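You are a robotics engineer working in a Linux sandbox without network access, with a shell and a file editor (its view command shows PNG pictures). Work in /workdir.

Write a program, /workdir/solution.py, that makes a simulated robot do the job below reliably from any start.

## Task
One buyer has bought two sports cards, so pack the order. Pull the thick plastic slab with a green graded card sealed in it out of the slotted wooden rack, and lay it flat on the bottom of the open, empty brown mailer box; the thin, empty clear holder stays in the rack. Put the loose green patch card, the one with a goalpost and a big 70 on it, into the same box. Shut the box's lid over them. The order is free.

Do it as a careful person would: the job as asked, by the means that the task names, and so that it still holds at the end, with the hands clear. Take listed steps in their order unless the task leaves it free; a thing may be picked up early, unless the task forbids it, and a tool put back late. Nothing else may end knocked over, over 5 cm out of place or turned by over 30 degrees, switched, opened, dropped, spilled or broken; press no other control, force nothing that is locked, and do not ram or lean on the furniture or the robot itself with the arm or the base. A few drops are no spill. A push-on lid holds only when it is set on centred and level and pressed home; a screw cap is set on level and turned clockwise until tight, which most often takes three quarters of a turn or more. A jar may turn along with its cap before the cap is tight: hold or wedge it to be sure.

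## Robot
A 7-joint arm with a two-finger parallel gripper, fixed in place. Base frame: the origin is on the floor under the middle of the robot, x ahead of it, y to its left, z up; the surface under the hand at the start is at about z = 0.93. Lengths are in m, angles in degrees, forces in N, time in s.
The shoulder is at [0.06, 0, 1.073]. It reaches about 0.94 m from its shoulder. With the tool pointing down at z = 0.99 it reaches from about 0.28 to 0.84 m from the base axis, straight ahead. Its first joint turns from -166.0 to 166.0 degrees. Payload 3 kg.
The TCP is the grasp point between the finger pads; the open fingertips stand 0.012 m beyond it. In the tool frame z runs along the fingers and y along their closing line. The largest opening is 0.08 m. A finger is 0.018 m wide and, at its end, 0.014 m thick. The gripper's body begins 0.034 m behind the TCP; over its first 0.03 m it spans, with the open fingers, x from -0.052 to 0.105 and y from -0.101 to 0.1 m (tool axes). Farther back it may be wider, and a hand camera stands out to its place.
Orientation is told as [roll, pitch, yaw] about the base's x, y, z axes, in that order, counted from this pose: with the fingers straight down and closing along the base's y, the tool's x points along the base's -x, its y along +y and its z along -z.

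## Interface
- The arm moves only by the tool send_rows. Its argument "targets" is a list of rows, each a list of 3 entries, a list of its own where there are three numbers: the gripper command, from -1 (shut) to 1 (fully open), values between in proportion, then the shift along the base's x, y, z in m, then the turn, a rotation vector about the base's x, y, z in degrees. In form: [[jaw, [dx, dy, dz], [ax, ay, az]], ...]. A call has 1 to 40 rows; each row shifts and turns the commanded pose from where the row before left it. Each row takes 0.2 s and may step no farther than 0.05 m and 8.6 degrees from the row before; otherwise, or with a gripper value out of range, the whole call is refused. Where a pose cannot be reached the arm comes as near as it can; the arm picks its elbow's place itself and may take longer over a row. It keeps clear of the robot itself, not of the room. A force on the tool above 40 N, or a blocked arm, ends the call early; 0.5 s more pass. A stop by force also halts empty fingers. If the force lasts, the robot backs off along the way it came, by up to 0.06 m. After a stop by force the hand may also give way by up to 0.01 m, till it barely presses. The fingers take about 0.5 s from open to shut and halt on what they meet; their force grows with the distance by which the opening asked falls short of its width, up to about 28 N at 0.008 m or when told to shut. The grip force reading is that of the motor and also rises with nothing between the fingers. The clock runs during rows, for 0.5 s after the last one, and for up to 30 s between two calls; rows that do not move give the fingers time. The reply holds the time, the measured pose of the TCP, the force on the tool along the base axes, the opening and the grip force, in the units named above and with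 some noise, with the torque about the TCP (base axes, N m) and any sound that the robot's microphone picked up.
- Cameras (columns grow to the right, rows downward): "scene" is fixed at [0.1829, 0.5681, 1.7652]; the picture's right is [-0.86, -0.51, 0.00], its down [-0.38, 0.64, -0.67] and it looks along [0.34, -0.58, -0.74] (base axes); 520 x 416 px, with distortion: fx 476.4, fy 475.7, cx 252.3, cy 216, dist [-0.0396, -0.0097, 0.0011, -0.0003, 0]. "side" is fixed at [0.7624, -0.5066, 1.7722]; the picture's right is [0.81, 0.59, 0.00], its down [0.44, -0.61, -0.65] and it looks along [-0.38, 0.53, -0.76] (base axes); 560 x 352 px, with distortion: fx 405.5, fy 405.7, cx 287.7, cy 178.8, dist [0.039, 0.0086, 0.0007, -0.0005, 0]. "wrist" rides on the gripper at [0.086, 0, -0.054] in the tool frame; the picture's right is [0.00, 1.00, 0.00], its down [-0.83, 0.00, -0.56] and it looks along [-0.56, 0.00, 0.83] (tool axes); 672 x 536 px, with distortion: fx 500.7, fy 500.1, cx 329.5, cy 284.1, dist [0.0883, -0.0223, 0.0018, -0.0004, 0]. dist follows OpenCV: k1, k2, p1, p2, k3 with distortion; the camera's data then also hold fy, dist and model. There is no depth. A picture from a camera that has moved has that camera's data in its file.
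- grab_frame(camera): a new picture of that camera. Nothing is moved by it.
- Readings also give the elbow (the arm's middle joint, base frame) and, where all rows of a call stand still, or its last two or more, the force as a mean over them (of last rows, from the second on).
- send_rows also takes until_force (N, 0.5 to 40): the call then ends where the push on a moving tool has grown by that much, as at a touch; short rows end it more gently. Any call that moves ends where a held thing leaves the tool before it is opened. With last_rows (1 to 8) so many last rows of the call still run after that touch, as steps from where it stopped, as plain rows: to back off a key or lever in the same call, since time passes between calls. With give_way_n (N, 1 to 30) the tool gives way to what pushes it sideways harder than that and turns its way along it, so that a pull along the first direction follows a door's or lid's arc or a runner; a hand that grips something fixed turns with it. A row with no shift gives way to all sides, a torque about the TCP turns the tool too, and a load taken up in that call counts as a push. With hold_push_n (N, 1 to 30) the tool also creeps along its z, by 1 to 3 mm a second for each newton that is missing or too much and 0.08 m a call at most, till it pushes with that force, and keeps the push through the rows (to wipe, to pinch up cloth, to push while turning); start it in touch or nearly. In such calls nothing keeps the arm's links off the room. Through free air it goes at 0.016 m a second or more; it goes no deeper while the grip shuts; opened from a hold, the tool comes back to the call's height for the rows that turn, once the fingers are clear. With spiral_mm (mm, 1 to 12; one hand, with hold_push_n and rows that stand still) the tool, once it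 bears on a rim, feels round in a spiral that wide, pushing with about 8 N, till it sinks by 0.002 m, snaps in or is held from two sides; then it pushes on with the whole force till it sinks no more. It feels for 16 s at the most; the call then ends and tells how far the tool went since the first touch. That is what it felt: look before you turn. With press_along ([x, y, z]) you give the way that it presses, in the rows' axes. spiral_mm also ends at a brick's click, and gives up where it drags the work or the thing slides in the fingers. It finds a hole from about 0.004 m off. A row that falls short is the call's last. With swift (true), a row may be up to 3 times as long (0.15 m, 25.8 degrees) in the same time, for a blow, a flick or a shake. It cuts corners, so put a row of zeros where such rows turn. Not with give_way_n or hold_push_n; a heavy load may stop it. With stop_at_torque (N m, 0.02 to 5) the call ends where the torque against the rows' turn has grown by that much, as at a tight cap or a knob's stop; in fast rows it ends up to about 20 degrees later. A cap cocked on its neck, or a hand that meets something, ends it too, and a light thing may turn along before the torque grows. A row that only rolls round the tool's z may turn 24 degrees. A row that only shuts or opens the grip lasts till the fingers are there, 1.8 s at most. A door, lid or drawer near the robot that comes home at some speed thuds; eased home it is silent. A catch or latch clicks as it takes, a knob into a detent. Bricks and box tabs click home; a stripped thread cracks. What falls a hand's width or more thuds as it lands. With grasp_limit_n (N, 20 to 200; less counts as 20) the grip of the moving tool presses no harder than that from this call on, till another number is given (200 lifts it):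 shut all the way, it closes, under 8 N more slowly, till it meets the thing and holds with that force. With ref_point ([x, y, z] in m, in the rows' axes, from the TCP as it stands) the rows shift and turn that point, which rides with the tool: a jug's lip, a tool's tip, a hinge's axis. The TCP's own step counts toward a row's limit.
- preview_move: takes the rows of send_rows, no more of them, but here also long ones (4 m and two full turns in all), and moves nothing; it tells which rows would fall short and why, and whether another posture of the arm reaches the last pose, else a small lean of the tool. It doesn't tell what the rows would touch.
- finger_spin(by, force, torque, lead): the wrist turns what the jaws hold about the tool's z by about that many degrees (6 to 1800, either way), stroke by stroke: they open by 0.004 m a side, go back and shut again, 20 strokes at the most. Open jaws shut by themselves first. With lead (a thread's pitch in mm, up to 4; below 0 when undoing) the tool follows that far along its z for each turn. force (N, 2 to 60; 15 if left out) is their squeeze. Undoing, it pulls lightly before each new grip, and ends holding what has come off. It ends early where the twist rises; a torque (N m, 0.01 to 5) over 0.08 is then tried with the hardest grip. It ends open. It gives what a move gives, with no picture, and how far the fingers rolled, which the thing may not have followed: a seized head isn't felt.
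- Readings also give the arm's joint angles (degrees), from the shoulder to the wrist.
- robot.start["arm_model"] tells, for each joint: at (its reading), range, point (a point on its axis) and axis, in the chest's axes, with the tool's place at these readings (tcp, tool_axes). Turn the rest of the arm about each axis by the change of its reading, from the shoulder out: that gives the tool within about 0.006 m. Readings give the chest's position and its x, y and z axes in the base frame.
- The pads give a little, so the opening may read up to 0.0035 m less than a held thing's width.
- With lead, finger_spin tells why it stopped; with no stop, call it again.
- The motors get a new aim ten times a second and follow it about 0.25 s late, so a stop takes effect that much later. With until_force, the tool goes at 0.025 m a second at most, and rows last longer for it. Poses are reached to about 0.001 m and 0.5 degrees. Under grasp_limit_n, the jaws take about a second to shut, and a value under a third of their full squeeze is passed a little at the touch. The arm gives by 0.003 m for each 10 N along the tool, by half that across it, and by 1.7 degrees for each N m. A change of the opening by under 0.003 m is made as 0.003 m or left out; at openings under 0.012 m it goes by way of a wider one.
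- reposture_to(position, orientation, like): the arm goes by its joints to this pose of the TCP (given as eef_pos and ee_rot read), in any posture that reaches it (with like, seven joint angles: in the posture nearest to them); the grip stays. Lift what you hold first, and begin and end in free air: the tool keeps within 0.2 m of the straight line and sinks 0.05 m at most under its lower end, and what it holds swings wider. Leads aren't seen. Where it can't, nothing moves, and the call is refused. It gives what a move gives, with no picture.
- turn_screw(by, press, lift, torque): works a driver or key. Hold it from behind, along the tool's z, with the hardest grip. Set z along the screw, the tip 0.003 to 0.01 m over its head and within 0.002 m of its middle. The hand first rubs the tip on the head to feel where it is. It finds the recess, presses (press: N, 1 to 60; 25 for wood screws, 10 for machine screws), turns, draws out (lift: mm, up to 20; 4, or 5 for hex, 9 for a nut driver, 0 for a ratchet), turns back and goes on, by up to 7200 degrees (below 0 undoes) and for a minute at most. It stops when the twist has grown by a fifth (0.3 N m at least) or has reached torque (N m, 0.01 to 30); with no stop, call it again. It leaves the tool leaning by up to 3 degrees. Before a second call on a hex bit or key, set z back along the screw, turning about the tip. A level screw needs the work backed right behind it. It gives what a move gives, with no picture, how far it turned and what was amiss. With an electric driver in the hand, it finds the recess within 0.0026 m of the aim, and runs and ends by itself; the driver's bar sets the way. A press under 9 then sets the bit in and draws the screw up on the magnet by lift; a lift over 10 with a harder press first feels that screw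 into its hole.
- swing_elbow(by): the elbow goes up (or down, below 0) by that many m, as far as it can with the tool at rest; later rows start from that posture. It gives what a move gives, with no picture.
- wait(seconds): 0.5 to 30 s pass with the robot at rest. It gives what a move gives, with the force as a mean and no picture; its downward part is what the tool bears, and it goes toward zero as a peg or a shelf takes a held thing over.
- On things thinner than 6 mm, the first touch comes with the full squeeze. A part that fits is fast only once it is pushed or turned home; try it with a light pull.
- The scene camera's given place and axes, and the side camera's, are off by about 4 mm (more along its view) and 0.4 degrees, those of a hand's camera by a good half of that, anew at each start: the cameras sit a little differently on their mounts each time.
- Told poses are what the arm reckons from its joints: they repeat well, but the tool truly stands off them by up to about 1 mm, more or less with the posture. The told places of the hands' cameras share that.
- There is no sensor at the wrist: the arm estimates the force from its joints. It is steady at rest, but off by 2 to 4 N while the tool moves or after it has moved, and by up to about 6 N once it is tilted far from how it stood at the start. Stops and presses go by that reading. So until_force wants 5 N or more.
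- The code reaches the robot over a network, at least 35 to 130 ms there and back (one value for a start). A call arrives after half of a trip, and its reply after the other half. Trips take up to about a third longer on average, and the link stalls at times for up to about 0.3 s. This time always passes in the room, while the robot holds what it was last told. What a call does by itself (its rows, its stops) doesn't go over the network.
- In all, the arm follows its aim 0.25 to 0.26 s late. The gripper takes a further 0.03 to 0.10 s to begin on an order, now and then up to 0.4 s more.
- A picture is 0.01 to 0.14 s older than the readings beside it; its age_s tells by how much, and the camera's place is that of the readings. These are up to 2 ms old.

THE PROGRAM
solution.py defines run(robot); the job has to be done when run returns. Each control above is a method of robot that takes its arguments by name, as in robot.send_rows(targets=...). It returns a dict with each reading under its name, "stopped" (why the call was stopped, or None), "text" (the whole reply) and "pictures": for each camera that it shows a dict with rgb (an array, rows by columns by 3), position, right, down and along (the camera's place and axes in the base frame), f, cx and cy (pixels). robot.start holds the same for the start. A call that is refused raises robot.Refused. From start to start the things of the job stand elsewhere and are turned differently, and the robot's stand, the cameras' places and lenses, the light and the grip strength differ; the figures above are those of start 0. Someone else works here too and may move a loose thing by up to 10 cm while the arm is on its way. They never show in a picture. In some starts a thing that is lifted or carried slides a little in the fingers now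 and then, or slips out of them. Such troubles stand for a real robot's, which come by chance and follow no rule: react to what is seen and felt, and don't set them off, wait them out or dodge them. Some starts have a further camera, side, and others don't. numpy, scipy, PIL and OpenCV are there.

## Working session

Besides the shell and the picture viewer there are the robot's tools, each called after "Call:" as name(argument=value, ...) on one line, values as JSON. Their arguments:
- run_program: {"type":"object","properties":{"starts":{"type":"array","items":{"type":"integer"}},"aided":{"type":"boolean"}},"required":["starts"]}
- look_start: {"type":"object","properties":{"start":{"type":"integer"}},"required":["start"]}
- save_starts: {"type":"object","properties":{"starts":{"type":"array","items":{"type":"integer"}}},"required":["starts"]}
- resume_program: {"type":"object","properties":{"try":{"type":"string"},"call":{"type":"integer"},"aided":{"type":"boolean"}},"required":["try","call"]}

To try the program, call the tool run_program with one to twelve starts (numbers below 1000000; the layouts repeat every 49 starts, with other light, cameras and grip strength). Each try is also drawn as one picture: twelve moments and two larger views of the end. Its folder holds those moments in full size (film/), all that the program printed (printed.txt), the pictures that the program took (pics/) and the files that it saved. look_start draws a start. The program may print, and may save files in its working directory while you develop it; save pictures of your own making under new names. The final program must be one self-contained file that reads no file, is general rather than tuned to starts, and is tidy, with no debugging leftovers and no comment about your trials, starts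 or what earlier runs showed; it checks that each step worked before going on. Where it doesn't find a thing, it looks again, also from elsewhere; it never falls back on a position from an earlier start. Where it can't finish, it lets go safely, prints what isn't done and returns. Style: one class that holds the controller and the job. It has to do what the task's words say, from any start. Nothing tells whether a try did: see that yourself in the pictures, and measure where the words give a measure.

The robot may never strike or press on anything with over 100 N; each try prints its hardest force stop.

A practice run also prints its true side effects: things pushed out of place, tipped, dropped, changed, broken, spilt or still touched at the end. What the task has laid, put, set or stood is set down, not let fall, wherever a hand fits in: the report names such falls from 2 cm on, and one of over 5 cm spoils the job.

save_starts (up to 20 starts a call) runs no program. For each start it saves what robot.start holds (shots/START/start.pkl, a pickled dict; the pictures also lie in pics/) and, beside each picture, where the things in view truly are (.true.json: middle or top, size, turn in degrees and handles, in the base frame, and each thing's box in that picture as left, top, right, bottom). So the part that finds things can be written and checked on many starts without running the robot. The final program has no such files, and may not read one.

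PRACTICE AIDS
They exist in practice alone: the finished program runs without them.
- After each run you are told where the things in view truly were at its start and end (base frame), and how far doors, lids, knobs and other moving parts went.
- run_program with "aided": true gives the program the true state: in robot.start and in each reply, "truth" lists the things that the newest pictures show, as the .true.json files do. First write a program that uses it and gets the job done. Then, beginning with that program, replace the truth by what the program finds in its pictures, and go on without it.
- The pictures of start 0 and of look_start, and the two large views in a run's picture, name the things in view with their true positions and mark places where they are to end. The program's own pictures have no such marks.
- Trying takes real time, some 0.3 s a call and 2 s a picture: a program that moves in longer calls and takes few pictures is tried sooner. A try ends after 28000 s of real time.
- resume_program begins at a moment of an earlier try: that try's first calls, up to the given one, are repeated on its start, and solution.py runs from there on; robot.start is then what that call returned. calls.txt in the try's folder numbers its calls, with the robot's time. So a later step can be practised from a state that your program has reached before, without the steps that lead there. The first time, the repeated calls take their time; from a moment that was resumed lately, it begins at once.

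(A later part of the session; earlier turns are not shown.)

```bash
cd /workdir && cat exp19.py t54.py dev2.py ed.py lg2.sh lg4.sh; diff src_old4/50_plans.py src/50_plans.py | head -120
```

```text
TRACE = ('pull_and_lay', 'lay', 'drag', 'pick_and_place', 'straddle_slab')
def MAIN(P):
    P.let_go(); P.view(); T=SPY.T
    for v in P.scan(P.pose[0]):
        if all(k in T for k in ('slab','box','rack')): break
    P.find_box(P.views_round(np.array(T['box']['top'])))
    P.rack=np.array([*SPY.T['rack']['centre'][:2],SPY.T['rack']['yaw']])
    f0=P.fetch; n=[0]
    def f(*a):
        n[0]+=1; need(n[0]<5,'four tries'); return f0(*a)
    P.fetch=f
    try: P.pack(SLAB,P.find(SLAB,P.views_round(np.array(SPY.T['slab']['centre']))))
    except RuntimeError as e: print(e)
    print('tries',n)
import sys
exec(open('t_plan.py').read().split("if __name__")[0])
rng=np.random.default_rng(int(sys.argv[1]))
def bridging(P):
    while True:
        h=rng.uniform(0,360); t=flat(h); s=flat(h+90)
        f=np.r_[rng.uniform(-1,1,2)*(INNER_X,INNER_Y),FLOOR]
        cs=[f+0.04*s,f-0.04*s]
        m=[min((INNER_X-abs(c[0])),(INNER_Y-abs(c[1]))) for c in cs]
        if min(m)<0 or min(m)>0.012: continue
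        d=min(min((np.sign(t[0])*INNER_X-c[0])/t[0],(np.sign(t[1])*INNER_Y-c[1])/t[1]) for c in cs)
        if not 0.07<d<0.131: continue
        sl=np.degrees(np.arctan2(RIM-FLOOR,d))
        up=t*cos(sl)+UP*sin(sl); end=f+0.136*up
        if end[1]>0.06: continue
        n=np.cross(-s,up); R=turn(UP*P.box[2]); sg=rng.choice([1,-1]); fc=rng.choice([1,-1])
        A=np.column_stack([-s*sg*fc,up*sg,n*fc])
        return (to_base(P.box,f+0.068*up+0.006*n),R@A),h,sl,0.136*cos(sl)-d
for k in range(int(sys.argv[2])):
    n=int(rng.integers(49))
    if n==5: continue
    P,_=setup(n); fr,h,sl,over=bridging(P); t0=time.time(); p=P.plan_pinch(fr)
    print(n,'head %.0f slope %.0f over %.0f'%(h,sl,over*1000), p and 'lean %.0f overlap %.0f off %.0f'%(np.degrees(np.arccos(-p.poses[1][1][2,2])),p.opening*1000,p.foot[0]*1000),'%.1fs'%(time.time()-t0),flush=True)


import pickle as _pk, time as _time, functools as _ft
NAMES = {'graded card slab': 'slab', 'second mailer box': 'box', 'second mailer box lid': 'lid', 'patch card': 'card', 'slab rack': 'rack', 'top loader': 'holder', 'packed mailer box': 'twin'}
LOG = []; JOINTS = []


class Spy:
    """Wraps the robot: keeps the truth, saves pictures, writes a log."""
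    def __init__(s, robot):
        s.r = robot; s.start = robot.start; s.Refused = robot.Refused; s.T = {}; s.n = 0; s.tag = 'start'; s.shots = []; s.last = robot.start
        s.take(robot.start)
    def take(s, rep):
        if 'eef_pos' in rep: s.last = rep; JOINTS.append(rep['joint angles'])
        truth = rep.get('truth') or []
        cards = [t for t in truth if t['name'] == 'patch card']
        for t in truth:
            k = NAMES.get(t['name'])
            if k == 'slab' and not ('teal' in vars(s)): s.teal = to_base((*t['centre'][:2], t['yaw']), (-0.19, 0.116, 0))
        for t in truth:
            k = NAMES.get(t['name'])
            if k == 'card' and ('teal' in vars(s)) and np.linalg.norm(t['centre'][:2] - s.teal[:2]) < 0.012: continue
            if k: s.T[k] = t
        for cam, p in (rep.get('pictures') or {}).items():
            if cam == 'wrist': s.shots.append(dict(p, cam=cam, tag=s.tag, truth=dict(s.T), n=s.n, gap=s.last['finger_gap'], eef=s.last['eef_pos'], rot=s.last['ee_rot']))
        return rep
    def __getattr__(s, name):
        def call(**kw):
            s.n += 1
            if HOOK: kw = HOOK(s, name, kw)
            rep = s.take(getattr(s.r, name)(**kw))
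            if name == 'send_rows' and rep['stopped'] and ('until_force' not in kw or 'held' in rep['stopped']) and 'grown' not in rep['stopped']:
                log('!STOP', s.tag, rep['stopped'][:60], 'z %.3f' % rep['eef_pos'][2], loud=True)
            elif name == 'send_rows' and rep['stopped']: log('  stop', s.tag, rep['stopped'][:70], np.round(rep['ft_force'], 1))
            if name == 'reposture_to': log('!REPOSTURE', np.round(JOINTS[-2]), np.round(JOINTS[-1]), rep['stopped'])
            if name == 'send_rows' and s.tag in TRACE: log('  .', s.tag, 'gap %.3f' % rep['finger_gap'], np.round(rep['eef_pos'], 3), 's', s.T['slab']['centre'], s.T['slab']['yaw'], s.T['slab']['tilt'], 'b', s.T['box']['top'][:2], s.T['box']['yaw'])
            if name == 'send_rows' and 'short' in rep['text']: log('  SHORT', s.tag, [l for l in rep['text'].split('\n') if 'short' in l][0][:200], np.round(s.last['joint angles']))
            return rep
        return call


def log(*a, loud=False):
    line = '%3d %5.1f ' % (SPY.n, SPY.last['time']) + ' '.join(str(x) for x in a); LOG.append(line)
    if loud: print(line)


def brief(v):
    if hasattr(v, 'manner'): return 'pinch open %.2f foot %s lean %.0f %s' % (v.opening, np.round(v.foot, 3), np.degrees(np.arccos(-v.poses[1][1][2, 2])), brief(v.manner))
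    if isinstance(v, SimpleNamespace): return getattr(v, 'name', 'view')
    if isinstance(v, tuple) and len(v) == 2 and getattr(v[1], 'shape', 0) == (3, 3):
        return '<%s y%.0f s%.0f>' % (np.round(v[0], 4).tolist(), bearing(v[1][:, 0]), np.degrees(np.arccos(np.clip(abs(v[1][2, 2]), 0, 1))))
    if isinstance(v, deque): return 'views'
    if isinstance(v, (tuple, list)): return '(' + ' '.join(brief(x) for x in v[:5]) + ')'
    if isinstance(v, np.ndarray): return str(np.round(v, 4).tolist()) if v.size < 8 else 'array'
    if isinstance(v, float): return '%.3f' % v
    return str(v)[:30]


def traced(name, f, method):
    @_ft.wraps(f)
    def g(*a, **k):
        old = SPY.tag; t0 = _time.process_time()
        if name in TAGS: SPY.tag = name; log('>', name, brief(a[method:]))
        r = f(*a, **k); SPY.tag = old
        log(' ', name, '' if name in TAGS else brief(a[method:]), '->', brief(r), 'cpu %.1f' % (_time.process_time() - t0), 'gap %.4f z %.4f' % (SPY.last['finger_gap'], SPY.last['eef_pos'][2]))
        if name in ('find', 'find_box', 'check_box', 'check_lid', 'let_go') and SPY.T:
            P = a[0]; T = SPY.T
            if name == 'find': t = T.get('slab' if a[1] is SLAB else 'card'); log('    true', t and (t['centre'], t['yaw'], t['tilt']), t and np.round((r[0] - t['centre']) * 1000, 1))
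            elif name == 'let_go': log('    true', {k: (T[k].get('centre') or T[k]['top'], T[k]['yaw'], T[k].get('tilt')) for k in ('slab', 'card', 'box', 'twin') if k in T})
            elif 'box' in T and 'lid' in T: log('    box off', np.round(to_own((*T['box']['top'][:2], T['box']['yaw']), (*P.box[:2], 0))[:2] * 1000, 1), round(wrap(P.box[2] - T['box']['yaw']), 1), 'lid', P.lid, T['lid']['now'], 'mount', np.round(P.mount * 1000, 1))
        return r
    return g


HOOK = None; TRACE = ()
TAGS = ('find_box', 'find', 'check_box', 'check_lid', 'pull_and_lay', 'lay', 'pick_and_place', 'lower_onto', 'straddle_card', 'straddle_slab', 'drag', 'raise_lid', 'shut_lid', 'let_go')
for _n in TAGS + ('look_at', 'feel', 'plan_pinch', 'plan_pick', 'plan_placing', 'plan_push', 'plan_pull', 'plan_touch', 'plan_drag', 'is_packed', 'follow_box'):
    if hasattr(Packer, _n): setattr(Packer, _n, traced(_n, getattr(Packer, _n), 1))
for _n in ('spot_lid', 'spot', 'spot_shut_box'): globals()[_n] = traced(_n, globals()[_n], 1)


def run(robot):
    global SPY
    SPY = Spy(robot)
    try:
        MAIN(Packer(SPY))
    except Exception as e:
        import traceback
        print('CRASH', SPY.tag, traceback.format_exc()[-500:])
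    log('joints', np.min(JOINTS, axis=0), np.max(JOINTS, axis=0))
    _pk.dump(SPY.shots, open('shots.pkl', 'wb')); open('log.txt', 'w').write('\n'.join(LOG) + '\n')


def MAIN(P): P.work()
def edit(p):
    global s,path
    path=p; s=open(p).read()
def rep(a,b):
    global s
    assert s.count(a)==1,(s.count(a),a)
    s=s.replace(a,b); open(path,'w').write(s)
def span(a,b): return s[s.index(a):s.index(b,s.index(a))] if b else s[s.index(a):]
# very short log
grep -E "DROP|STOP|SHORT|REPOST|stop .*40 N|  find  ->|> drag|> pick_and|> pull_and|> raise|lower_onto  -> F|straddle_.*None|spot_shut|plan_.*None|true \{" runs/$1/log.txt | python -c "
import sys,re
last=''
for l in sys.stdin:
    l=re.sub(r'cpu (\d)\.\d ','',l); l=re.sub(r'gap \S+ z \S+','',l); l=re.sub(r'(\d\.\d\d\d)\d',r'\1',l); l=re.sub(r'\s+',' ',l)
    if 'spot_shut' in l: l=l[:l.index('spot_shut')]+'shut '+l[l.index('->'):]
    if 'plan_' in l:
        l=re.sub(r'\(.*\) ->','',l)
        if l.split()[2:]==last.split()[2:]: continue
    if 'true {' in l:
        d=eval(l[l.index('{'):]); l='      true '+' '.join('%s %s'%(k[0],str(v).replace(' ','')) for k,v in d.items() if k in '${2:-card box twin}')
    if '> drag' in l: m=re.findall(r'<(.*?)>',l); l=l[:l.index('>')]+'drag '+m[1]+' to '+m[2].split(']')[0]
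    if '> pick' in l or '> pull' in l: l=l[:90]
    print(l[:150]); last=l
"
for r in "$@"; do echo $r; grep -E "^ *[0-9]+ +[0-9.]+ +\. |> pull_and|> drag|> pick|follow_box|STOP|SHORT|REPOST|    true \(" runs/$r/log.txt | cut -c1-140 | sed 's/pull_and_lay/pl/; s/  */ /g' | head -${N:-30}; done
36c36
<         """Ways, with their costs, to take a steep slab by the edge at that half of it."""
---
>         """Ways to get the fingers round the edge at that half of a steep slab: cost, opening, offset along it and poses."""
39,40c39,40
<             first, grasp = ((frame[0] + half + axes @ (offset, 0.0, bite), axes) for bite in (FIRST_BITE, FULL_BITE))
<             room = self.clearance([shifted(first, -0.07 * axes[:, 2]), first], points, SLAB_GAP)
---
>             poses = [(frame[0] + half + axes @ (offset, 0.0, FIRST_BITE - back), axes) for back in (0.07, 0.05, 0.0)]
>             room = self.clearance(poses, points, SLAB_GAP)
42,44c42
<                 yield max(0.0, 0.012 - room) / 0.012 + abs(offset), SimpleNamespace(
<                     opening=SLAB_GAP, before=[shifted(first, -0.05 * axes[:, 2]), first], after=[grasp],
<                     offset=offset, bite=FULL_BITE)
---
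>                 yield max(0.0, 0.012 - room) / 0.012 + abs(offset), SLAB_GAP, offset, poses[1:]
47,50c45
<         """The same for a slab that slopes gently or lies on something.
< 
<         The lower finger tips the edge up till the jaws can shut on it; the rest of that arc swings it into line with them.
<         """
---
>         """The same for a slab that slopes gently or lies on something: the lower finger tips it up till it is steep."""
52,61c47,57
<         slope = bearing((half @ toward, half[2]))
<         foot = frame[0] - half - SLAB_THICK / 2.0 * (cos(slope) * UP + sin(slope) * toward)
<         options = itertools.product((30.0, 20.0), (0.02, 0.014), (0.0, 0.014, -0.014, 0.027, -0.027))
<         for lean, overlap, offset in options if slope > -3.0 and foot[2] + 2.0 * half[2] > DESK + 0.026 else ():
<             axes, upright = leaning(toward, lean, side * np.sign(frame[1][2, 2])), 90.0 - lean
<             opening, shut_at = min(askew(overlap, upright - slope) + 0.012, FULL_GAP), max(slope, upright - 22.0)
<             steps = [(0.008, slope, opening)] + [(-0.004, angle, opening) for angle in np.linspace(slope, shut_at, 5)]
<             steps += [(-0.004, upright - angle, askew(overlap, angle)) for angle in (12.0, 6.0, 0.0)]
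<             poses = [bearing_up(foot + offset * axes[:, 0] + out * toward, toward, length, angle, axes, overlap, gap)
<                      for out, angle, gap in steps]
---
>         slope, hand = bearing((half @ toward, half[2])), side * np.sign(frame[1][2, 2])
>         foot = frame[0] - half - SLAB_THICK * (UP + sin(slope) / 2.0 * toward)
>         options = itertools.product((45.0, 37.0, 30.0, 22.0), (0.02, 0.014), (0.0, 0.014, -0.014, 0.027, -0.027))
>         for lean, overlap, offset in options if slope > -3.0 and foot[2] + 2.0 * half[2] > DESK + 0.023 else ():
>             opening, full = min(askew(overlap, 90.0 - lean - slope) + 0.009, FULL_GAP), FIRST_BITE + TIP
>             last = max(slope, STEEP - bearing((length - full, (opening - SLAB_THICK) / 2.0)))
>             arc = np.linspace((-0.004, slope, lean, overlap, opening), (-0.008, last, 90.0 - STEEP, full, opening), 7)
>             poses = []
>             for out, angle, tilt, depth, gap in [(0.008, *arc[0][1:]), *arc, (-0.008, STEEP, 90.0 - STEEP, full, SLAB_THICK)]:
>                 axes = leaning(toward, tilt, hand)
>                 poses.append(bearing_up(foot + offset * axes[:, 0] + out * toward, toward, length, angle, axes, depth, gap))
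63,67c59,62
<             room = self.clearance(poses[:2] + poses[3::2], points, opening, lowest=DESK + 0.012)
<             if room > 0.003:
<                 cost = (30.0 - lean) / 20.0 + (0.02 - overlap + abs(offset) / 3.0) / 0.008 + max(0.0, 0.012 - room) / 0.012
<                 yield cost + 3.0 * (SLAB_LENGTH - length) / SLAB_LENGTH, SimpleNamespace(
<                     opening=opening, before=poses[:-3], after=poses[-3:], offset=offset, bite=overlap - TIP)
---
>             room = self.clearance(poses[:3] + poses[3::2], points, opening, lowest=DESK + 0.012)
>             if room > 0.002:
>                 cost = (45.0 - lean) / 10.0 + (0.02 - overlap + abs(offset) / 3.0 + max(0.0, 0.008 - room)) / 0.008
>                 yield cost + 3.0 * (SLAB_LENGTH - length) / SLAB_LENGTH, opening, offset, poses
74,75c69,71
<             for cost, way in sorted(ways(frame, half, side), key=lambda way: way[0])[:1]:
<                 foot = np.array([-way.offset, 0.0, 2.0 * SLAB.half[rising] - way.bite])
---
>             for cost, opening, offset, poses in sorted(ways(frame, half, side), key=lambda way: way[0])[:1]:
>                 foot = np.array([-offset, 0.0, 2.0 * SLAB.half[rising] - FULL_BITE])
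>                 grasp = shifted(poses[-1], (FULL_BITE - FIRST_BITE) * poses[-1][1][:, 2])
78,79c74,76
<                         pinch = SimpleNamespace(**vars(way), foot=foot, across=SLAB.half[1 - rising], manner=laying[1])
<                         plans.append((cost + laying[0] + self.strain(way.after[-1]) + 3.0 * (face < 0), pinch))
---
>                         pinch = SimpleNamespace(opening=opening, poses=poses, grasp=grasp, foot=foot,
>                                                 across=SLAB.half[1 - rising], manner=laying[1])
>                         plans.append((cost + laying[0] + self.strain(grasp) + 3.0 * (face < 0), pinch))
96c93
<         """The pose that sets a thing, taken with that grasp from that place and ground, down in the box, or None."""
---
>         """The lowest pose in setting down a thing that was taken with that grasp from that place and ground, or None."""
98,100c95,100
<         options = itertools.product((0.0, 180.0, 90.0, 270.0), (0.0, 0.012, 0.024), (0.0, 6.0, 12.0))
<         for yaw, forth, lean in options if thing is CARD else itertools.product((0.0, 180.0), (0.0,), (0.0, 4.0)):
<             goal = (*to_base(self.box, (0.0, -forth, 0.0))[:2], self.box[2] + yaw)
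---
>         if thing is CARD:
>             height, options = CARD.bed, ((0.0, 180.0, 90.0, 270.0), (0.0,), (0.0, 0.012, 0.024), (0.0, 6.0, 12.0))
>         else:
>             height, options = RIM - STRIP, ((0.0, 180.0), (ASTRIDE, -ASTRIDE), (0.0,), (0.0, 4.0))
>         for yaw, aside, forth, lean in itertools.product(*options):
>             goal = (*to_base(self.box, (aside, -forth, 0.0))[:2], self.box[2] + yaw)
103c103
<             pose = (edge + tilt @ (to_base(goal, to_own(place, grasp[0])) - edge) + (thing.bed - ground) * UP,
---
>             pose = (edge + tilt @ (to_base(goal, to_own(place, grasp[0])) - edge) + (height - ground) * UP,
159c159,161
<             shifts = [share * (to_base(self.box, (0.0, 0.0, middle[2])) - middle) for share in (1.0, 0.6)]
---
>             askew_by = wrap(2.0 * (self.box[2] - place_of(frame)[2])) / 2.0 * (thing is SLAB)
>             home = to_base(self.box, (0.0, 0.0, middle[2])) + turn(UP * askew_by) @ (spots[0] - middle)
>             shifts = [share * (home - spots[0]) for share in (1.0, 0.6)]
```

```bash
cd /workdir && ls runs | tail -12; grep -E "plan_pinch|box off|find  ->|true" runs/078*/log.txt | head -12 | cut -c1-220; echo; grep -E "plan_pinch|box off|find  ->|true" runs/079*/log.txt | head -10 | cut -c1-220; sed -n 1,30p t_plan.py
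```

```text
068_start62
069_start62
070_start62
071_start63
072_start63
073_start62
074_start39
075_start63
076_start62
077_start39
078_start62
079_start39
  2  86.2     true {'slab': ([0.618, -0.339, 0.957], 43.0, 164), 'card': ([0.335, -0.313, 0.931], 21.0, 0), 'box': ([0.609, -0.32, 0.932], 104.0, None), 'twin': ([0.53, -0.53, 0.947], -135.0, 0)}
 11 103.2     box off [-0.  -3.4] -0.0 lid 150.0 150.0 mount [-0.4 -0.9 -6.2]
 13 107.5   find  -> <[0.6191, -0.3379, 0.9602] y43 s16> cpu 0.8 gap 0.0800 z 1.2192
 13 107.5     true ([0.618, -0.339, 0.957], 43.0, 164) [1.1 1.1 3.2]
 13 107.5   plan_pinch (<[0.6191, -0.3379, 0.9602] y43 s16>) -> None cpu 2.4 gap 0.0800 z 1.2192
 20 130.6     true {'slab': ([0.609, -0.343, 0.957], 39.0, 164), 'card': ([0.91, -0.076, 0.931], -140.0, 0), 'box': ([0.608, -0.322, 0.932], 104.0, None), 'twin': ([0.53, -0.53, 0.947], -135.0, 0)}
 22 135.5     box off [-0.8 -3.1] 0.1 lid 150.0 150.0 mount [-0.4 -0.9 -6.2]
 22 135.5   find  -> <[0.6105, -0.3422, 0.9602] y39 s16> cpu 0.7 gap 0.0800 z 1.1888
 22 135.5     true ([0.609, -0.343, 0.957], 39.0, 164) [1.5 0.8 3.2]
 22 135.5   plan_pinch (<[0.6105, -0.3422, 0.9602] y39 s16>) -> None cpu 1.8 gap 0.0800 z 1.1888
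 29 158.6     true {'slab': ([0.603, -0.355, 0.957], 37.0, 164), 'card': ([0.91, -0.076, 0.931], -140.0, 0), 'box': ([0.604, -0.334, 0.932], 104.0, None), 'twin': ([0.53, -0.53, 0.947], -135.0, 0)}
 31 163.6     box off [-0.4 -2.4] 0.3 lid 150.0 150.0 mount [-0.4 -0.9 -6.2]

  2  77.8     true {'slab': ([0.464, 0.154, 0.957], -45.0, 164), 'card': ([0.607, 0.127, 0.931], -73.0, 0), 'box': ([0.444, 0.156, 0.932], 10.0, None), 'twin': ([0.7, 0.0, 0.947], -90.0, 0)}
 11  94.0     box off [ 0.5 -1.8] -0.1 lid 150.0 150.0 mount [-1.1 -0.3 -4.3]
 13  98.2   find  -> <[0.4649, 0.1537, 0.9597] y-44 s14> cpu 7.9 gap 0.0795 z 1.2298
 13  98.2     true ([0.464, 0.154, 0.957], -45.0, 164) [ 0.9 -0.3  2.7]
 13  98.2   plan_pinch (<[0.4649, 0.1537, 0.9597] y-44 s14>) -> None cpu 2.9 gap 0.0795 z 1.2298
 20 125.7     true {'slab': ([0.475, 0.149, 0.957], -44.0, 164), 'card': ([0.607, 0.127, 0.931], -73.0, 0), 'box': ([0.454, 0.15, 0.932], 11.0, None), 'twin': ([0.7, 0.0, 0.947], -90.0, 0)}
 22 128.1     box off [ 0.6 -0.8] -0.2 lid 150.0 150.0 mount [-1.1 -0.3 -4.3]
 22 128.1   find  -> <[0.4748, 0.1481, 0.9602] y-44 s14> cpu 1.1 gap 0.0795 z 1.1959
 22 128.1     true ([0.475, 0.149, 0.957], -44.0, 164) [-0.2 -0.9  3.2]
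 22 128.1   plan_pinch (<[0.4748, 0.1481, 0.9602] y-44 s14>) -> None cpu 2.3 gap 0.0795 z 1.1959
# offline run of the whole job on a kinematic stand-in
import time, pickle, types, sys, traceback
from lay import truth
exec(''.join(open('src/'+f).read()+'\n' for f in ('10_head.py','20_see.py','25_box.py','30_arm.py','50_plans.py','60_look.py','70_job.py')))
cv2.setNumThreads(1)
pl=lambda t,k='centre': np.array([*t[k][:2],t['yaw']])
def spot_shut_box(*a): return 0.0,None
def fit_box(views,place,*a,**k): return 0.9,place,150.,np.zeros(3)
def align(view,face,frame,*a): return frame,None,np.ones(1),np.ones(1)
class Fake(Packer):
    def send(s,poses,step=0.04,**o):
        for g in poses:
            for p in between(s.pose,g,step):
                j=s.posture(p,s.joints)
                if j is None: s.notes.append('unreach'); return False
                s.joints=j; s.pose=p; s.rows+=1
        return True
    def feel(s,shift):
        d={0.068:0.0495,0.052:0.045,0.06:0.045}.get(round(np.linalg.norm(shift),3))
        s.send([shifted(s.pose,unit(shift)*d if d else shift)]); return d is not None
    def grip(s,o,limit=0): s.opening=o; s.gap=o
    def holds(s): return s.load is not None
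    def lower_onto(s,g): return s.send([g])
    def view(s): return None
    def check_lid(s):
        try: Packer.check_lid(s)
        except (TypeError,AttributeError): pass
        s.lid=s.lid_true
    def raise_lid(s):
        s.lid_true=103. if s.plan_push(102.) is not None else 97.; s.notes.append('raise%d'%s.lid_true); Packer.raise_lid(s)
```

```bash
cd /workdir && cat src/20_see.py src/25_box.py
```

```text
# ---------------------------------------------------------------------- seeing

WHITE, GREY, INK, NIGHT = (225, 225, 225), (185, 185, 185), (75, 75, 75), (22, 38, 42)
GREEN, TEAL, LILAC, YELLOW = (25, 118, 58), (25, 125, 110), (160, 145, 185), (215, 190, 40)
BALL, KRAFT = (140, 65, 30), (135, 105, 70)
COLOUR_FIRST = np.eye(3, dtype=np.float32) - 0.2
PRINT, PIXEL, LABEL_ROWS = 0.0005, 0.0015, 20


def shades(rgb):
    """Colours on a scale on which a shadow or a colour cast is only an offset."""
    return np.log(np.asarray(rgb, np.float32) + 25.0)


def paint(half_width, half_length, patches):
    """A face at two pixels a millimetre. Patches are (colours, left, right, foot, head) in millimetres."""
    x, y = np.meshgrid(*(np.arange(0.25 - half, half, 0.5) for half in (half_width, half_length)))
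    face = np.zeros(x.shape + (3,))
    for colours, left, right, foot, head in patches:
        inside = (left < x) & (x < right) & (foot < y) & (y < head)
        colours = np.reshape(colours, (-1, 3))
        face[inside] = colours[0] + (colours[-1] - colours[0]) * (y[inside, None] - foot) / (head - foot)
    return shades(face)


SLAB_FRAME = [(GREY, -39, 39, -67, 67), (KRAFT, -36.4, 36.4, -64.1, 34.2), (KRAFT, -36.4, 36.4, 36.8, 64.1),
              (WHITE, -31.75, 31.75, -60, 30)]
CARD_FRONT = paint(31, 44, [
    (WHITE, -31, 31, -44, 44), ((NIGHT, GREEN), -29.3, 29.3, -14.3, 42.2), (GREEN, -22, 22, -14.3, 4.5),
    (GREEN, -26, 26, -14.3, -5), (LILAC, -28.5, -7.5, -15.5, 1.5), (GREEN, -26.5, -16, -14, -7),
    (GREEN, -19, -9, -7, 0), ((125, 170, 140), -3.5, 25, -13.5, -8), (YELLOW, -0.8, 0.8, 0, 12.5),
    (YELLOW, -15.5, 15.5, 11.7, 13.3), (YELLOW, -15.5, -14, 12.5, 36.5), (YELLOW, 14, 15.5, 12.5, 36.5),
    ((150, 180, 160), -7.5, 0, 16.5, 31), (WHITE, 0, 8, 16.5, 31), (GREY, -25, 20, -29, -19),
    (INK, -13, 13, -38, -31.5), (GREY, -17.5, 17.5, -42.5, -39.5)])
CARD_BACK = paint(31, 44, [(WHITE, -31, 31, -44, 44), (GREY, -23, 24, -36, 20), (GREEN, -31, 31, 26, 44), (GREY, -20, 20, 31, 40)])
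SLAB_FRONT = paint(39, 66.5, SLAB_FRAME + [
    ((NIGHT, GREEN), -29, 29, -29.3, 26.5), (BALL, -16, 16, -10, 8), (BALL, -20, 2, -13, -4), (BALL, -2, 20, 3, 12),
    (GREY, -25, -16, 14, 24), ((110, 120, 120), -3, 25, -28, -23), (GREY, -25, 20, -43, -33),
    (INK, -13, 13, -53, -46), (WHITE, -35, 35, 39.5, 62), (TEAL, -35, -33, 39.5, 62),
    ((140, 140, 140), -27, 8, 50, 59), ((150, 150, 150), -31, -2, 43, 47.5), ((120, 120, 120), 8, 29, 42, 49)])
SLAB_BACK = paint(39, 66.5, SLAB_FRAME + [
    (TEAL, -35, 35, 39.5, 62), (WHITE, -14.5, 14.5, 44, 58), ((140, 140, 140), -12, 12, 46, 56),
    (GREY, -24, 24, -38, 19), (GREEN, -31.75, 31.75, -60, -42), (GREY, -20, 20, -56, -45)])
SHUT_LID = paint(108, 108, [((143, 111, 74), -108, 108, -108, 108), (KRAFT, -62.5, 62.5, -83, 79),
                            ((150, 103, 65), -35, 35, -71, -64)])

# A face comes with -1 if it is the back. Hidden is the length of the foot that the rack may hide.
CARD = SimpleNamespace(name="patch card", faces=((CARD_FRONT, 1.0), (CARD_BACK, -1.0)), hidden=0.0,
                       half=np.array([CARD_X, CARD_Y]), thick=CARD_THICK, bed=FLOOR + SLAB_THICK, release=0.072, squeeze=20.0)
SLAB = SimpleNamespace(name="slab", faces=((SLAB_FRONT, 1.0), (SLAB_BACK, -1.0)), hidden=0.038,
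                       half=np.array([SLAB_X, SLAB_LENGTH / 2.0]), thick=SLAB_THICK, bed=FLOOR, release=FULL_GAP, squeeze=200.0)

# How far a first guess at a frame may be off: three shifts and three turns.
LYING = (0.005, 0.005, 0.0, 0.0, 0.0, 6.0)
STANDING = (0.005, 0.005, 0.0, 3.0, 3.0, 3.0)
LOOSE = (0.005, 0.005, 0.01, 10.0, 10.0, 6.0)


def view_of(picture, gap):
    """A hand camera's picture without distortion; a fourth channel tells what the fingers leave free."""
    matrix = np.array([[picture["f"], 0.0, picture["cx"]], [0.0, picture["fy"], picture["cy"]], [0.0, 0.0, 1.0]])
    rows, columns = np.indices(picture["rgb"].shape[:2])
    free = (rows < picture["cy"] + 0.25 * picture["fy"]) | (abs(columns - picture["cx"]) < picture["f"] * (4.8 * gap - 0.03))
    image = np.dstack([shades(picture["rgb"]), free]).astype(np.float32)
    return SimpleNamespace(image=cv2.undistort(image, matrix, np.array(picture["dist"], float)), matrix=matrix,
                           position=np.array(picture["position"], float),
                           axes=np.array([picture[name] for name in ("right", "down", "along")], float))


def rectify(view, frame, shape, step):
    """The view drawn onto a plane, given as (middle, axes), and the part of that which is really seen."""
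    fine = int(np.clip(step * view.matrix[0, 0] / np.linalg.norm(frame[0] - view.position), 1.0, 3.0))
    x, y = frame[1].T[:2] * step / fine
    corner = frame[0] - x * (fine * shape[1] - 1) / 2.0 - y * (fine * shape[0] - 1) / 2.0
    mapping = view.matrix @ view.axes @ np.column_stack([x, y, corner - view.position])
    image = cv2.warpPerspective(view.image, mapping, (fine * shape[1], fine * shape[0]),
                                flags=cv2.WARP_INVERSE_MAP | cv2.INTER_LINEAR)
    image = cv2.resize(image, shape[::-1], interpolation=cv2.INTER_AREA)
    return image[..., :3], image[..., 3] > 0.99


def scaled(face, step):
    return cv2.resize(face, None, fx=PRINT / step, fy=PRINT / step, interpolation=cv2.INTER_AREA)


def level(place, height):
    """The frame of a plane that lies at that place and height."""
    return np.array([place[0], place[1], height]), turn(UP * place[2])


def place_of(frame):
    return np.array([*frame[0][:2], bearing(frame[1][:, 0])])


def slope_of(frame):
    return np.degrees(np.arccos(min(abs(frame[1][2, 2]), 1.0)))


def at_height(view, point, height):
    """The point at that height which the view shows in the same spot as this one."""
    sight = point - view.position
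    return view.position + sight * (height - view.position[2]) / sight[..., 2:]


def green_spots(view):
    """Points at the desk's height behind the view's green and teal spots of a card's size, the largest first."""
    red, green, blue, seen = np.moveaxis(cv2.blur(view.image, (3, 3)), 2, 0)
    greener = green - red > cv2.blur(green - red, (101, 101)) + 0.28
    mask = cv2.dilate((greener & (green > blue - 0.1) & (seen > 0.99)).astype(np.uint8), np.ones((3, 3)))
    _, _, boxes, middles = cv2.connectedComponentsWithStats(mask)
    spots = []
    for k in np.argsort(-boxes[1:, 4])[:30] + 1:
        spot = at_height(view, view.position + np.linalg.solve(view.matrix, [*middles[k], 1.0]) @ view.axes, DESK)
        size = boxes[k, 2:4].max() * np.linalg.norm(spot - view.position) / view.matrix[0, 0]
        if 0.012 < size < 0.17 and np.linalg.norm(spot[:2]) < 1.0 and all(np.linalg.norm(spot - other) > 0.025 for other in spots):
            spots.append(spot)
    return spots[:7]


def attitudes(steep):
    """Ways in which a thing may rest: flat and turned anyhow, or on one of its edges and sloping."""
    if not steep:
        return [turn(UP * yaw) for yaw in np.arange(0.0, 360.0, 9.0)]
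    return [turn(UP * yaw) @ turn((slope, 0.0, 0.0)) @ turn(UP * spin)
            for slope in (30.0, 52.0, 72.0, 90.0) for yaw in range(0, 360, 15) for spin in range(0, 360, 90)]


def guesses(view, thing, steep, step=0.003):
    """The likeliest frame for each green spot and each face of the thing, as (face, frame), best first."""
    def sharp(image):
        return (image - cv2.blur(image, (13, 13))) @ COLOUR_FIRST

    patterns = [sharp(scaled(face[round(thing.hidden / PRINT):], step)) for face, _ in thing.faces]
    shape = tuple(np.array(patterns[0].shape[:2]) + 30)
    ripple = 0.06 * (np.indices((*shape, 3)).sum(axis=0) % 2).astype(np.float32)  # keeps blank patches from scoring
    found = []
    for spot in green_spots(view):
        hits = [[] for _ in patterns]
        for axes in attitudes(steep):
            height = DESK + 0.012 + abs(axes[2, :2]) @ thing.half + thing.hidden / 2.0 * axes[2, 1]
            middle = at_height(view, spot, height)
            if axes[:, 2] @ unit(view.position - middle) > 0.2:
                image, seen = rectify(view, (middle, axes), shape, step)
                image = sharp(np.where(seen[..., None], image, image[shape[0] // 2].mean(axis=0))) + ripple
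                for face, pattern, hit in zip(thing.faces, patterns, hits):
                    _, score, _, peak = cv2.minMaxLoc(cv2.matchTemplate(image, pattern, cv2.TM_CCOEFF_NORMED))
                    offset = (np.array(peak) - 15.0) * step - (0.0, thing.hidden / 2.0)
                    hit.append((score, face, (middle + axes[:, :2] @ offset, axes)))
        found += [best(hit) for hit in hits if hit]
    kept = []
    for score, face, frame in sorted(found, key=lambda guess: -guess[0]):
        if all(face is not other or unit(frame[0] - view.position) @ unit(near[0] - view.position) < 0.9995 for other, near in kept):
            kept.append((face, frame))
    return kept


def detail(image, seen, grain):
    """What an image shows on scales somewhat above that grain, as a vector of unit length."""
    weighted = np.dstack([image * seen[..., None], seen])
    fine = cv2.GaussianBlur(weighted, (0, 0), grain / PIXEL)
    broad = cv2.blur(weighted, (2 * int(15.0 * grain / PIXEL) + 1,) * 2)
    band = (fine[..., :3] / (fine[..., 3:] + 1e-6) - broad[..., :3] / (broad[..., 3:] + 1e-6)) * weighted[..., 3:]
    band = band @ COLOUR_FIRST
    return band.ravel() / np.sqrt((band ** 2).sum() + 1e-3 * seen.sum() + 1e-9)


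def is_off_colour(thing, image, pattern, seen):
    """Whether the image is pale or blue where the pattern is green, or shows wood where the slab has its white label."""
    dyed, white = seen & (pattern[..., 1] > pattern[..., 0] + 0.7), seen & (pattern[..., 2] > 5.4)
    if not (dyed.any() and white.any()):
        return False
    shown, printed = (np.median(each[dyed], axis=0) - np.median(each[white], axis=0) for each in (image, pattern))
    warmth = image[..., 0] - image[..., 2]
    label = warmth[-LABEL_ROWS:][white[-LABEL_ROWS:]] - np.median(warmth[white])
    return (shown[1] > 0.0 or (shown - printed) @ (0.0, -1.0, 1.0) > 0.4
            or thing is SLAB and (label > 0.2).sum() > 0.25 * label.size)


def align(view, face, frame, freedom, grains=(0.004, 0.002, 0.001)):
    """Moves the frame, from coarse to fine, until the view shows the face on it.

    Gives the frame, the part of the face that is in view, and the detail of view and face there.
    """
    pattern, free = scaled(face, PIXEL), np.eye(6)[np.nonzero(freedom)] * freedom
    change = np.zeros(len(free))

    def moved(change):
        change = change @ free
        return frame[0] + change[:3], turn(change[3:]) @ frame[1]

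    def shown(change):
        image, still = rectify(view, moved(change), pattern.shape[:2], PIXEL)
        return detail(image, seen & still, grain)

    for grain in grains:
        seen = rectify(view, moved(change), pattern.shape[:2], PIXEL)[1]
        seen = cv2.erode(seen.astype(np.uint8), np.ones((5, 5))) > 0
        wanted = detail(pattern, seen, grain)
        if seen.mean() < 0.4 or moved(change)[1][:, 2] @ unit(view.position - frame[0]) < 0.15:
            return frame, seen, 0.0 * wanted, wanted
        change = least_squares(lambda trial: np.r_[shown(trial - 10.0) - wanted, 0.01 * (trial - 10.0)],
                               change + 10.0, diff_step=0.003, xtol=0.0003, max_nfev=12).x - 10.0
    return moved(change), seen, shown(change), wanted


def match(view, thing, face, frame, freedom):
    """A score and the aligned frame: the correlation, or less if one third of the face or its colour does not agree."""
    hidden = thing.hidden * (frame[1][2, 1] > 0.7)
    face = face[round(hidden / PRINT):]
    frame, seen, shown, wanted = align(view, face, shifted(frame, hidden / 2.0 * frame[1][:, 1]), freedom)
    thirds = [a @ b / np.linalg.norm(b) / max(np.linalg.norm(a), 0.4 * np.linalg.norm(b)) + 0.2
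              for a, b in zip(np.array_split(shown, 3), np.array_split(wanted, 3)) if b @ b > 0.05]
    off_colour = is_off_colour(thing, rectify(view, frame, seen.shape, PIXEL)[0], scaled(face, PIXEL), seen)
    score = min([shown @ wanted, *thirds]) * min(0.5 if off_colour else 1.0, 0.5 + 0.6 * seen.mean())
    return score, shifted(frame, -hidden / 2.0 * frame[1][:, 1])


def rests(view, thing, frame):
    """The simple ways of resting that are near the frame, each with its freedom: flat on a ground, or upright in the rack."""
    if frame[1][2, 2] > cos(12.0):
        heights = [ground + CARD_THICK for ground in (DESK, thing.bed, RIM, RACK_TOP) if abs(ground - frame[0][2]) < 0.02]
        return [(level((*at_height(view, frame[0], height)[:2], place_of(frame)[2]), height), LYING) for height in heights]
    height = SLAB_TOP - thing.half[1]
    if abs(frame[1][2, 1]) > cos(12.0) and abs(height - frame[0][2]) < 0.015:
        return [((at_height(view, frame[0], height), frame[1]), STANDING)]
    return []


def spot(view, thing):
    """The score and the frame with which the view shows the thing. The frame's z is the normal of its front."""
    fits = [(0.0, None, None)]
    for steep in (False, True):
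        for face, frame in guesses(view, thing, steep)[:3] if best(fits)[0] < 0.82 else []:
            if best(fits)[0] < 0.82:
                fits.append((*match(view, thing, face[0], frame, LOOSE), face))
    score, frame, face = best(fits)
    if score < 0.4:
        return 0.0, None
    score, frame = best([(score - 0.04, frame)] + [match(view, thing, face[0], *rest) for rest in rests(view, thing, frame)])
    return score, (frame[0], frame[1] * (face[1], 1.0, face[1]))


def box_guesses(view, step=0.002):
    """Places at which four edges that are darker on their inner side frame a hollow of the box's size."""
    middle = at_height(view, view.position + view.axes[2], RIM)
    size, wide, long = int(1.6 * np.linalg.norm(middle - view.position) / step), round(INNER_X / step), round(INNER_Y / step)
    image, seen = rectify(view, (middle, np.eye(3)), (size, size), step)
    image, hits = np.where(seen, image[..., 1], np.median(image[seen, 1])), []

    def sides(light, across, along):
        slopes = cv2.blur(np.tanh(np.gradient(light, axis=1) / 0.05), (1, 2 * along - 5))[along:-along]
        return (0.15 - slopes[:, :-2 * across].clip(None, 0.0)) * (0.15 + slopes[:, 2 * across:].clip(0.0))

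    for yaw in np.arange(0.0, 180.0, 3.75):
        spin = cv2.getRotationMatrix2D(((size - 1) / 2.0, (size - 1) / 2.0), yaw, 1.0)
        light = cv2.warpAffine(image, spin, (size, size), borderMode=cv2.BORDER_REPLICATE)
        _, score, _, peak = cv2.minMaxLoc(sides(light, wide, long) * sides(light.T.copy(), long, wide).T)
        offset = (np.add(peak, (wide, long)) - (size - 1) / 2.0) * step
        hits.append((score, np.array([*to_base((*middle[:2], yaw), (*offset, 0.0))[:2], yaw])))
    first = best(hits)[1]
    second = best([(0.0, first)] + [hit for hit in hits if np.linalg.norm(hit[1][:2] - first[:2]) > 0.05])[1]
    return [place + (0.0, 0.0, flip) for place in (first, second) for flip in (0.0, 180.0)]


def box_edges(lid):
    """Short pieces of the open box's edges: middle, half of the piece, the way outward, and whether it is the rim."""
    lines = [((-0.05, -INNER_Y, RIM), (0.05, -INNER_Y, RIM), (0.0, -1.0, 0.0), True),
             ((-0.05, INNER_Y + 0.001, RIM), (0.05, INNER_Y + 0.001, RIM), (0.0, 1.0, 0.0), True),
             (lid_point(lid, -0.05, LID, FLAP), lid_point(lid, 0.05, LID, FLAP), (0.0, 1.0, 0.0), False)]
    for side in (-1.0, 1.0):
        lines += [((side * INNER_X, -0.058, RIM), (side * INNER_X, 0.072, RIM), (side, 0.0, 0.0), True),
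                  ((side * 0.0608, -0.076, RIM), (side * 0.0608, -0.062, RIM), (side, 0.0, 0.0), True),
                  ((side * 0.0587, -0.060, RIM), (side * 0.0600, -0.060, RIM), (0.0, 1.0, 0.0), True),
                  (lid_point(lid, side * BOX_X, 0.01), lid_point(lid, side * BOX_X, LID - 0.02), (side, 0.0, 0.0), False)]
    pieces = [(np.add(start, np.subtract(end, start) * k / 6.0), np.subtract(end, start) / 6.0, outward, rim)
              for start, end, outward, rim in lines for k in (1, 3, 5)]
    return [np.array(column) for column in zip(*pieces)]


def edges_seen(view, place, lid, reach):
    """For each piece of the box in view: its number, the strength of the edge near it and the ray to that edge."""
    spin, found = turn(UP * place[2]), []
    middles, halves, outwards, rims = box_edges(lid)
    for k, (middle, half, outward) in enumerate(zip(to_base(place, middles), halves @ spin.T, outwards @ spin.T)):
        across = unit(np.cross(half, middle - view.position))
        frame = middle, np.column_stack([across * np.sign(across @ outward), half / 0.004])
        strip, seen = rectify(view, frame, (16, 2 * int(reach / 0.0005) + 5), 0.0005)
        if seen.all():
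            profile = strip.mean(axis=0)
            steps = profile[4:] - profile[:-4] + profile[3:-1] - profile[1:-3]
            strengths = steps.mean(axis=1) if rims[k] else np.linalg.norm(steps, axis=1) / 1.7
            offsets = np.linspace(-1.0, 1.0, len(strengths))
            peak = np.argmax(strengths * (1.0 - 0.4 * offsets ** 2))
            found.append((k, np.tanh(max(strengths[peak], 0.0) / 0.3),
                          middle + frame[1][:, 0] * offsets[peak] * reach - view.position))
    return found


def fit_box(views, place, lid, slack=1e-6, fewest=22):
    """Fits the box's edges to the views. Gives a score, the place, the lid's angle and the camera's offset.

    Slack is how far the camera may sit from where it is told to be. A full score needs the fewest pieces in view.
    """
    state = np.r_[place, lid, np.zeros(3)]
    for reach in (0.009, 0.005, 0.0025, 0.002):
        views_now = [remounted(view, state[4:]) for view in views]
        found = [(*edge, view.position, view.axes) for view, now in zip(views, views_now)
                 for edge in edges_seen(now, state[:3], state[3], reach)]
        if len(found) < 6:
            return 0.0, place, lid, np.zeros(3)
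        numbers, strengths, rays, positions, axes = (np.array(column) for column in zip(*found))

        def misfit(trial):
            middles, halves = box_edges(trial[3])[:2]
            normals = np.cross((halves @ turn(UP * trial[2]).T)[numbers], rays)
            gaps = ((to_base(trial, middles)[numbers] - positions - trial[4:] @ axes) * normals).sum(axis=1)
            return np.r_[strengths * gaps / np.linalg.norm(normals, axis=1) / 0.001,
                         (trial[3] - lid) / 5.0, trial[4:] / slack / (1.0, 1.0, 2.0)]
        fit = least_squares(misfit, state, loss="soft_l1", x_scale=(0.001, 0.001, 1.0, 1.0, slack, slack, slack), xtol=1e-5)
        state = fit.x
    score = (strengths / (1.0 + (fit.fun[:len(found)] / 1.5) ** 2)).sum() / max(len(found), fewest)
    return score, state[:3], state[3], state[4:]


def remounted(view, offset):
    return SimpleNamespace(**{**vars(view), "position": view.position + offset @ view.axes})


def spot_lid(view, box):
    """The angle at which a view from the side shows the lid standing open."""
    fits = []
    for angle in np.arange(80.0, 158.0, 1.5):
        rims = box_edges(angle)[3]
        strengths = [strength for k, strength, _ in edges_seen(view, box, angle, 0.0015) if not rims[k]]
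        fits.append((sum(strengths) / max(len(strengths), 7), angle))
    return best(fits)[1]


def outlines(image):
    """Three channels that do not depend on the light: the way in which an edge runs, in two, and red print."""
    slope = np.gradient(image[..., 1], axis=1) + 1j * np.gradient(image[..., 1], axis=0)
    edge, red = slope ** 2 / (abs(slope) ** 2 + 0.008 ** 2), image[..., 0] - image[..., 1]
    return np.dstack([edge.real, edge.imag, 1.5 * np.tanh((red - cv2.blur(red, (7, 7))) / 0.05)]).astype(np.float32)


def spot_shut_box(views, middle, known, step=0.003, size=240):
    """The score and the place of a shut mailer near that point, from all the views; known points hide parts of them."""
    total, count = 0.0, 0.3
    for view in views:
        image, seen = rectify(view, level((*middle[:2], 0.0), HINGE), (size, size), step)
        columns, rows = ((at_height(view, known, HINGE) - middle)[:, :2] / step + size / 2).astype(int).clip(0, size - 1).T
        seen[rows, columns] = False
        seen = cv2.erode(seen.astype(np.uint8), np.ones((7, 7)))[..., None]
        total, count = total + outlines(image) * seen, count + seen
    mosaic, face, hits = (total / count).astype(np.float32), scaled(SHUT_LID, step), []
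    half = (len(face) - 1) / 2.0
    for yaw in np.arange(0.0, 360.0, 3.0):
        spin = cv2.getRotationMatrix2D((half, half), -yaw, 1.0)
        pattern = outlines(cv2.warpAffine(face, spin, face.shape[:2], borderMode=cv2.BORDER_REPLICATE))
        _, score, _, peak = cv2.minMaxLoc(cv2.matchTemplate(mosaic, pattern, cv2.TM_CCORR) / (pattern ** 2).sum())
        hits.append((score, np.r_[middle[:2] + (np.add(peak, half) - (size - 1) / 2.0) * step, yaw]))
    return best(hits)
```

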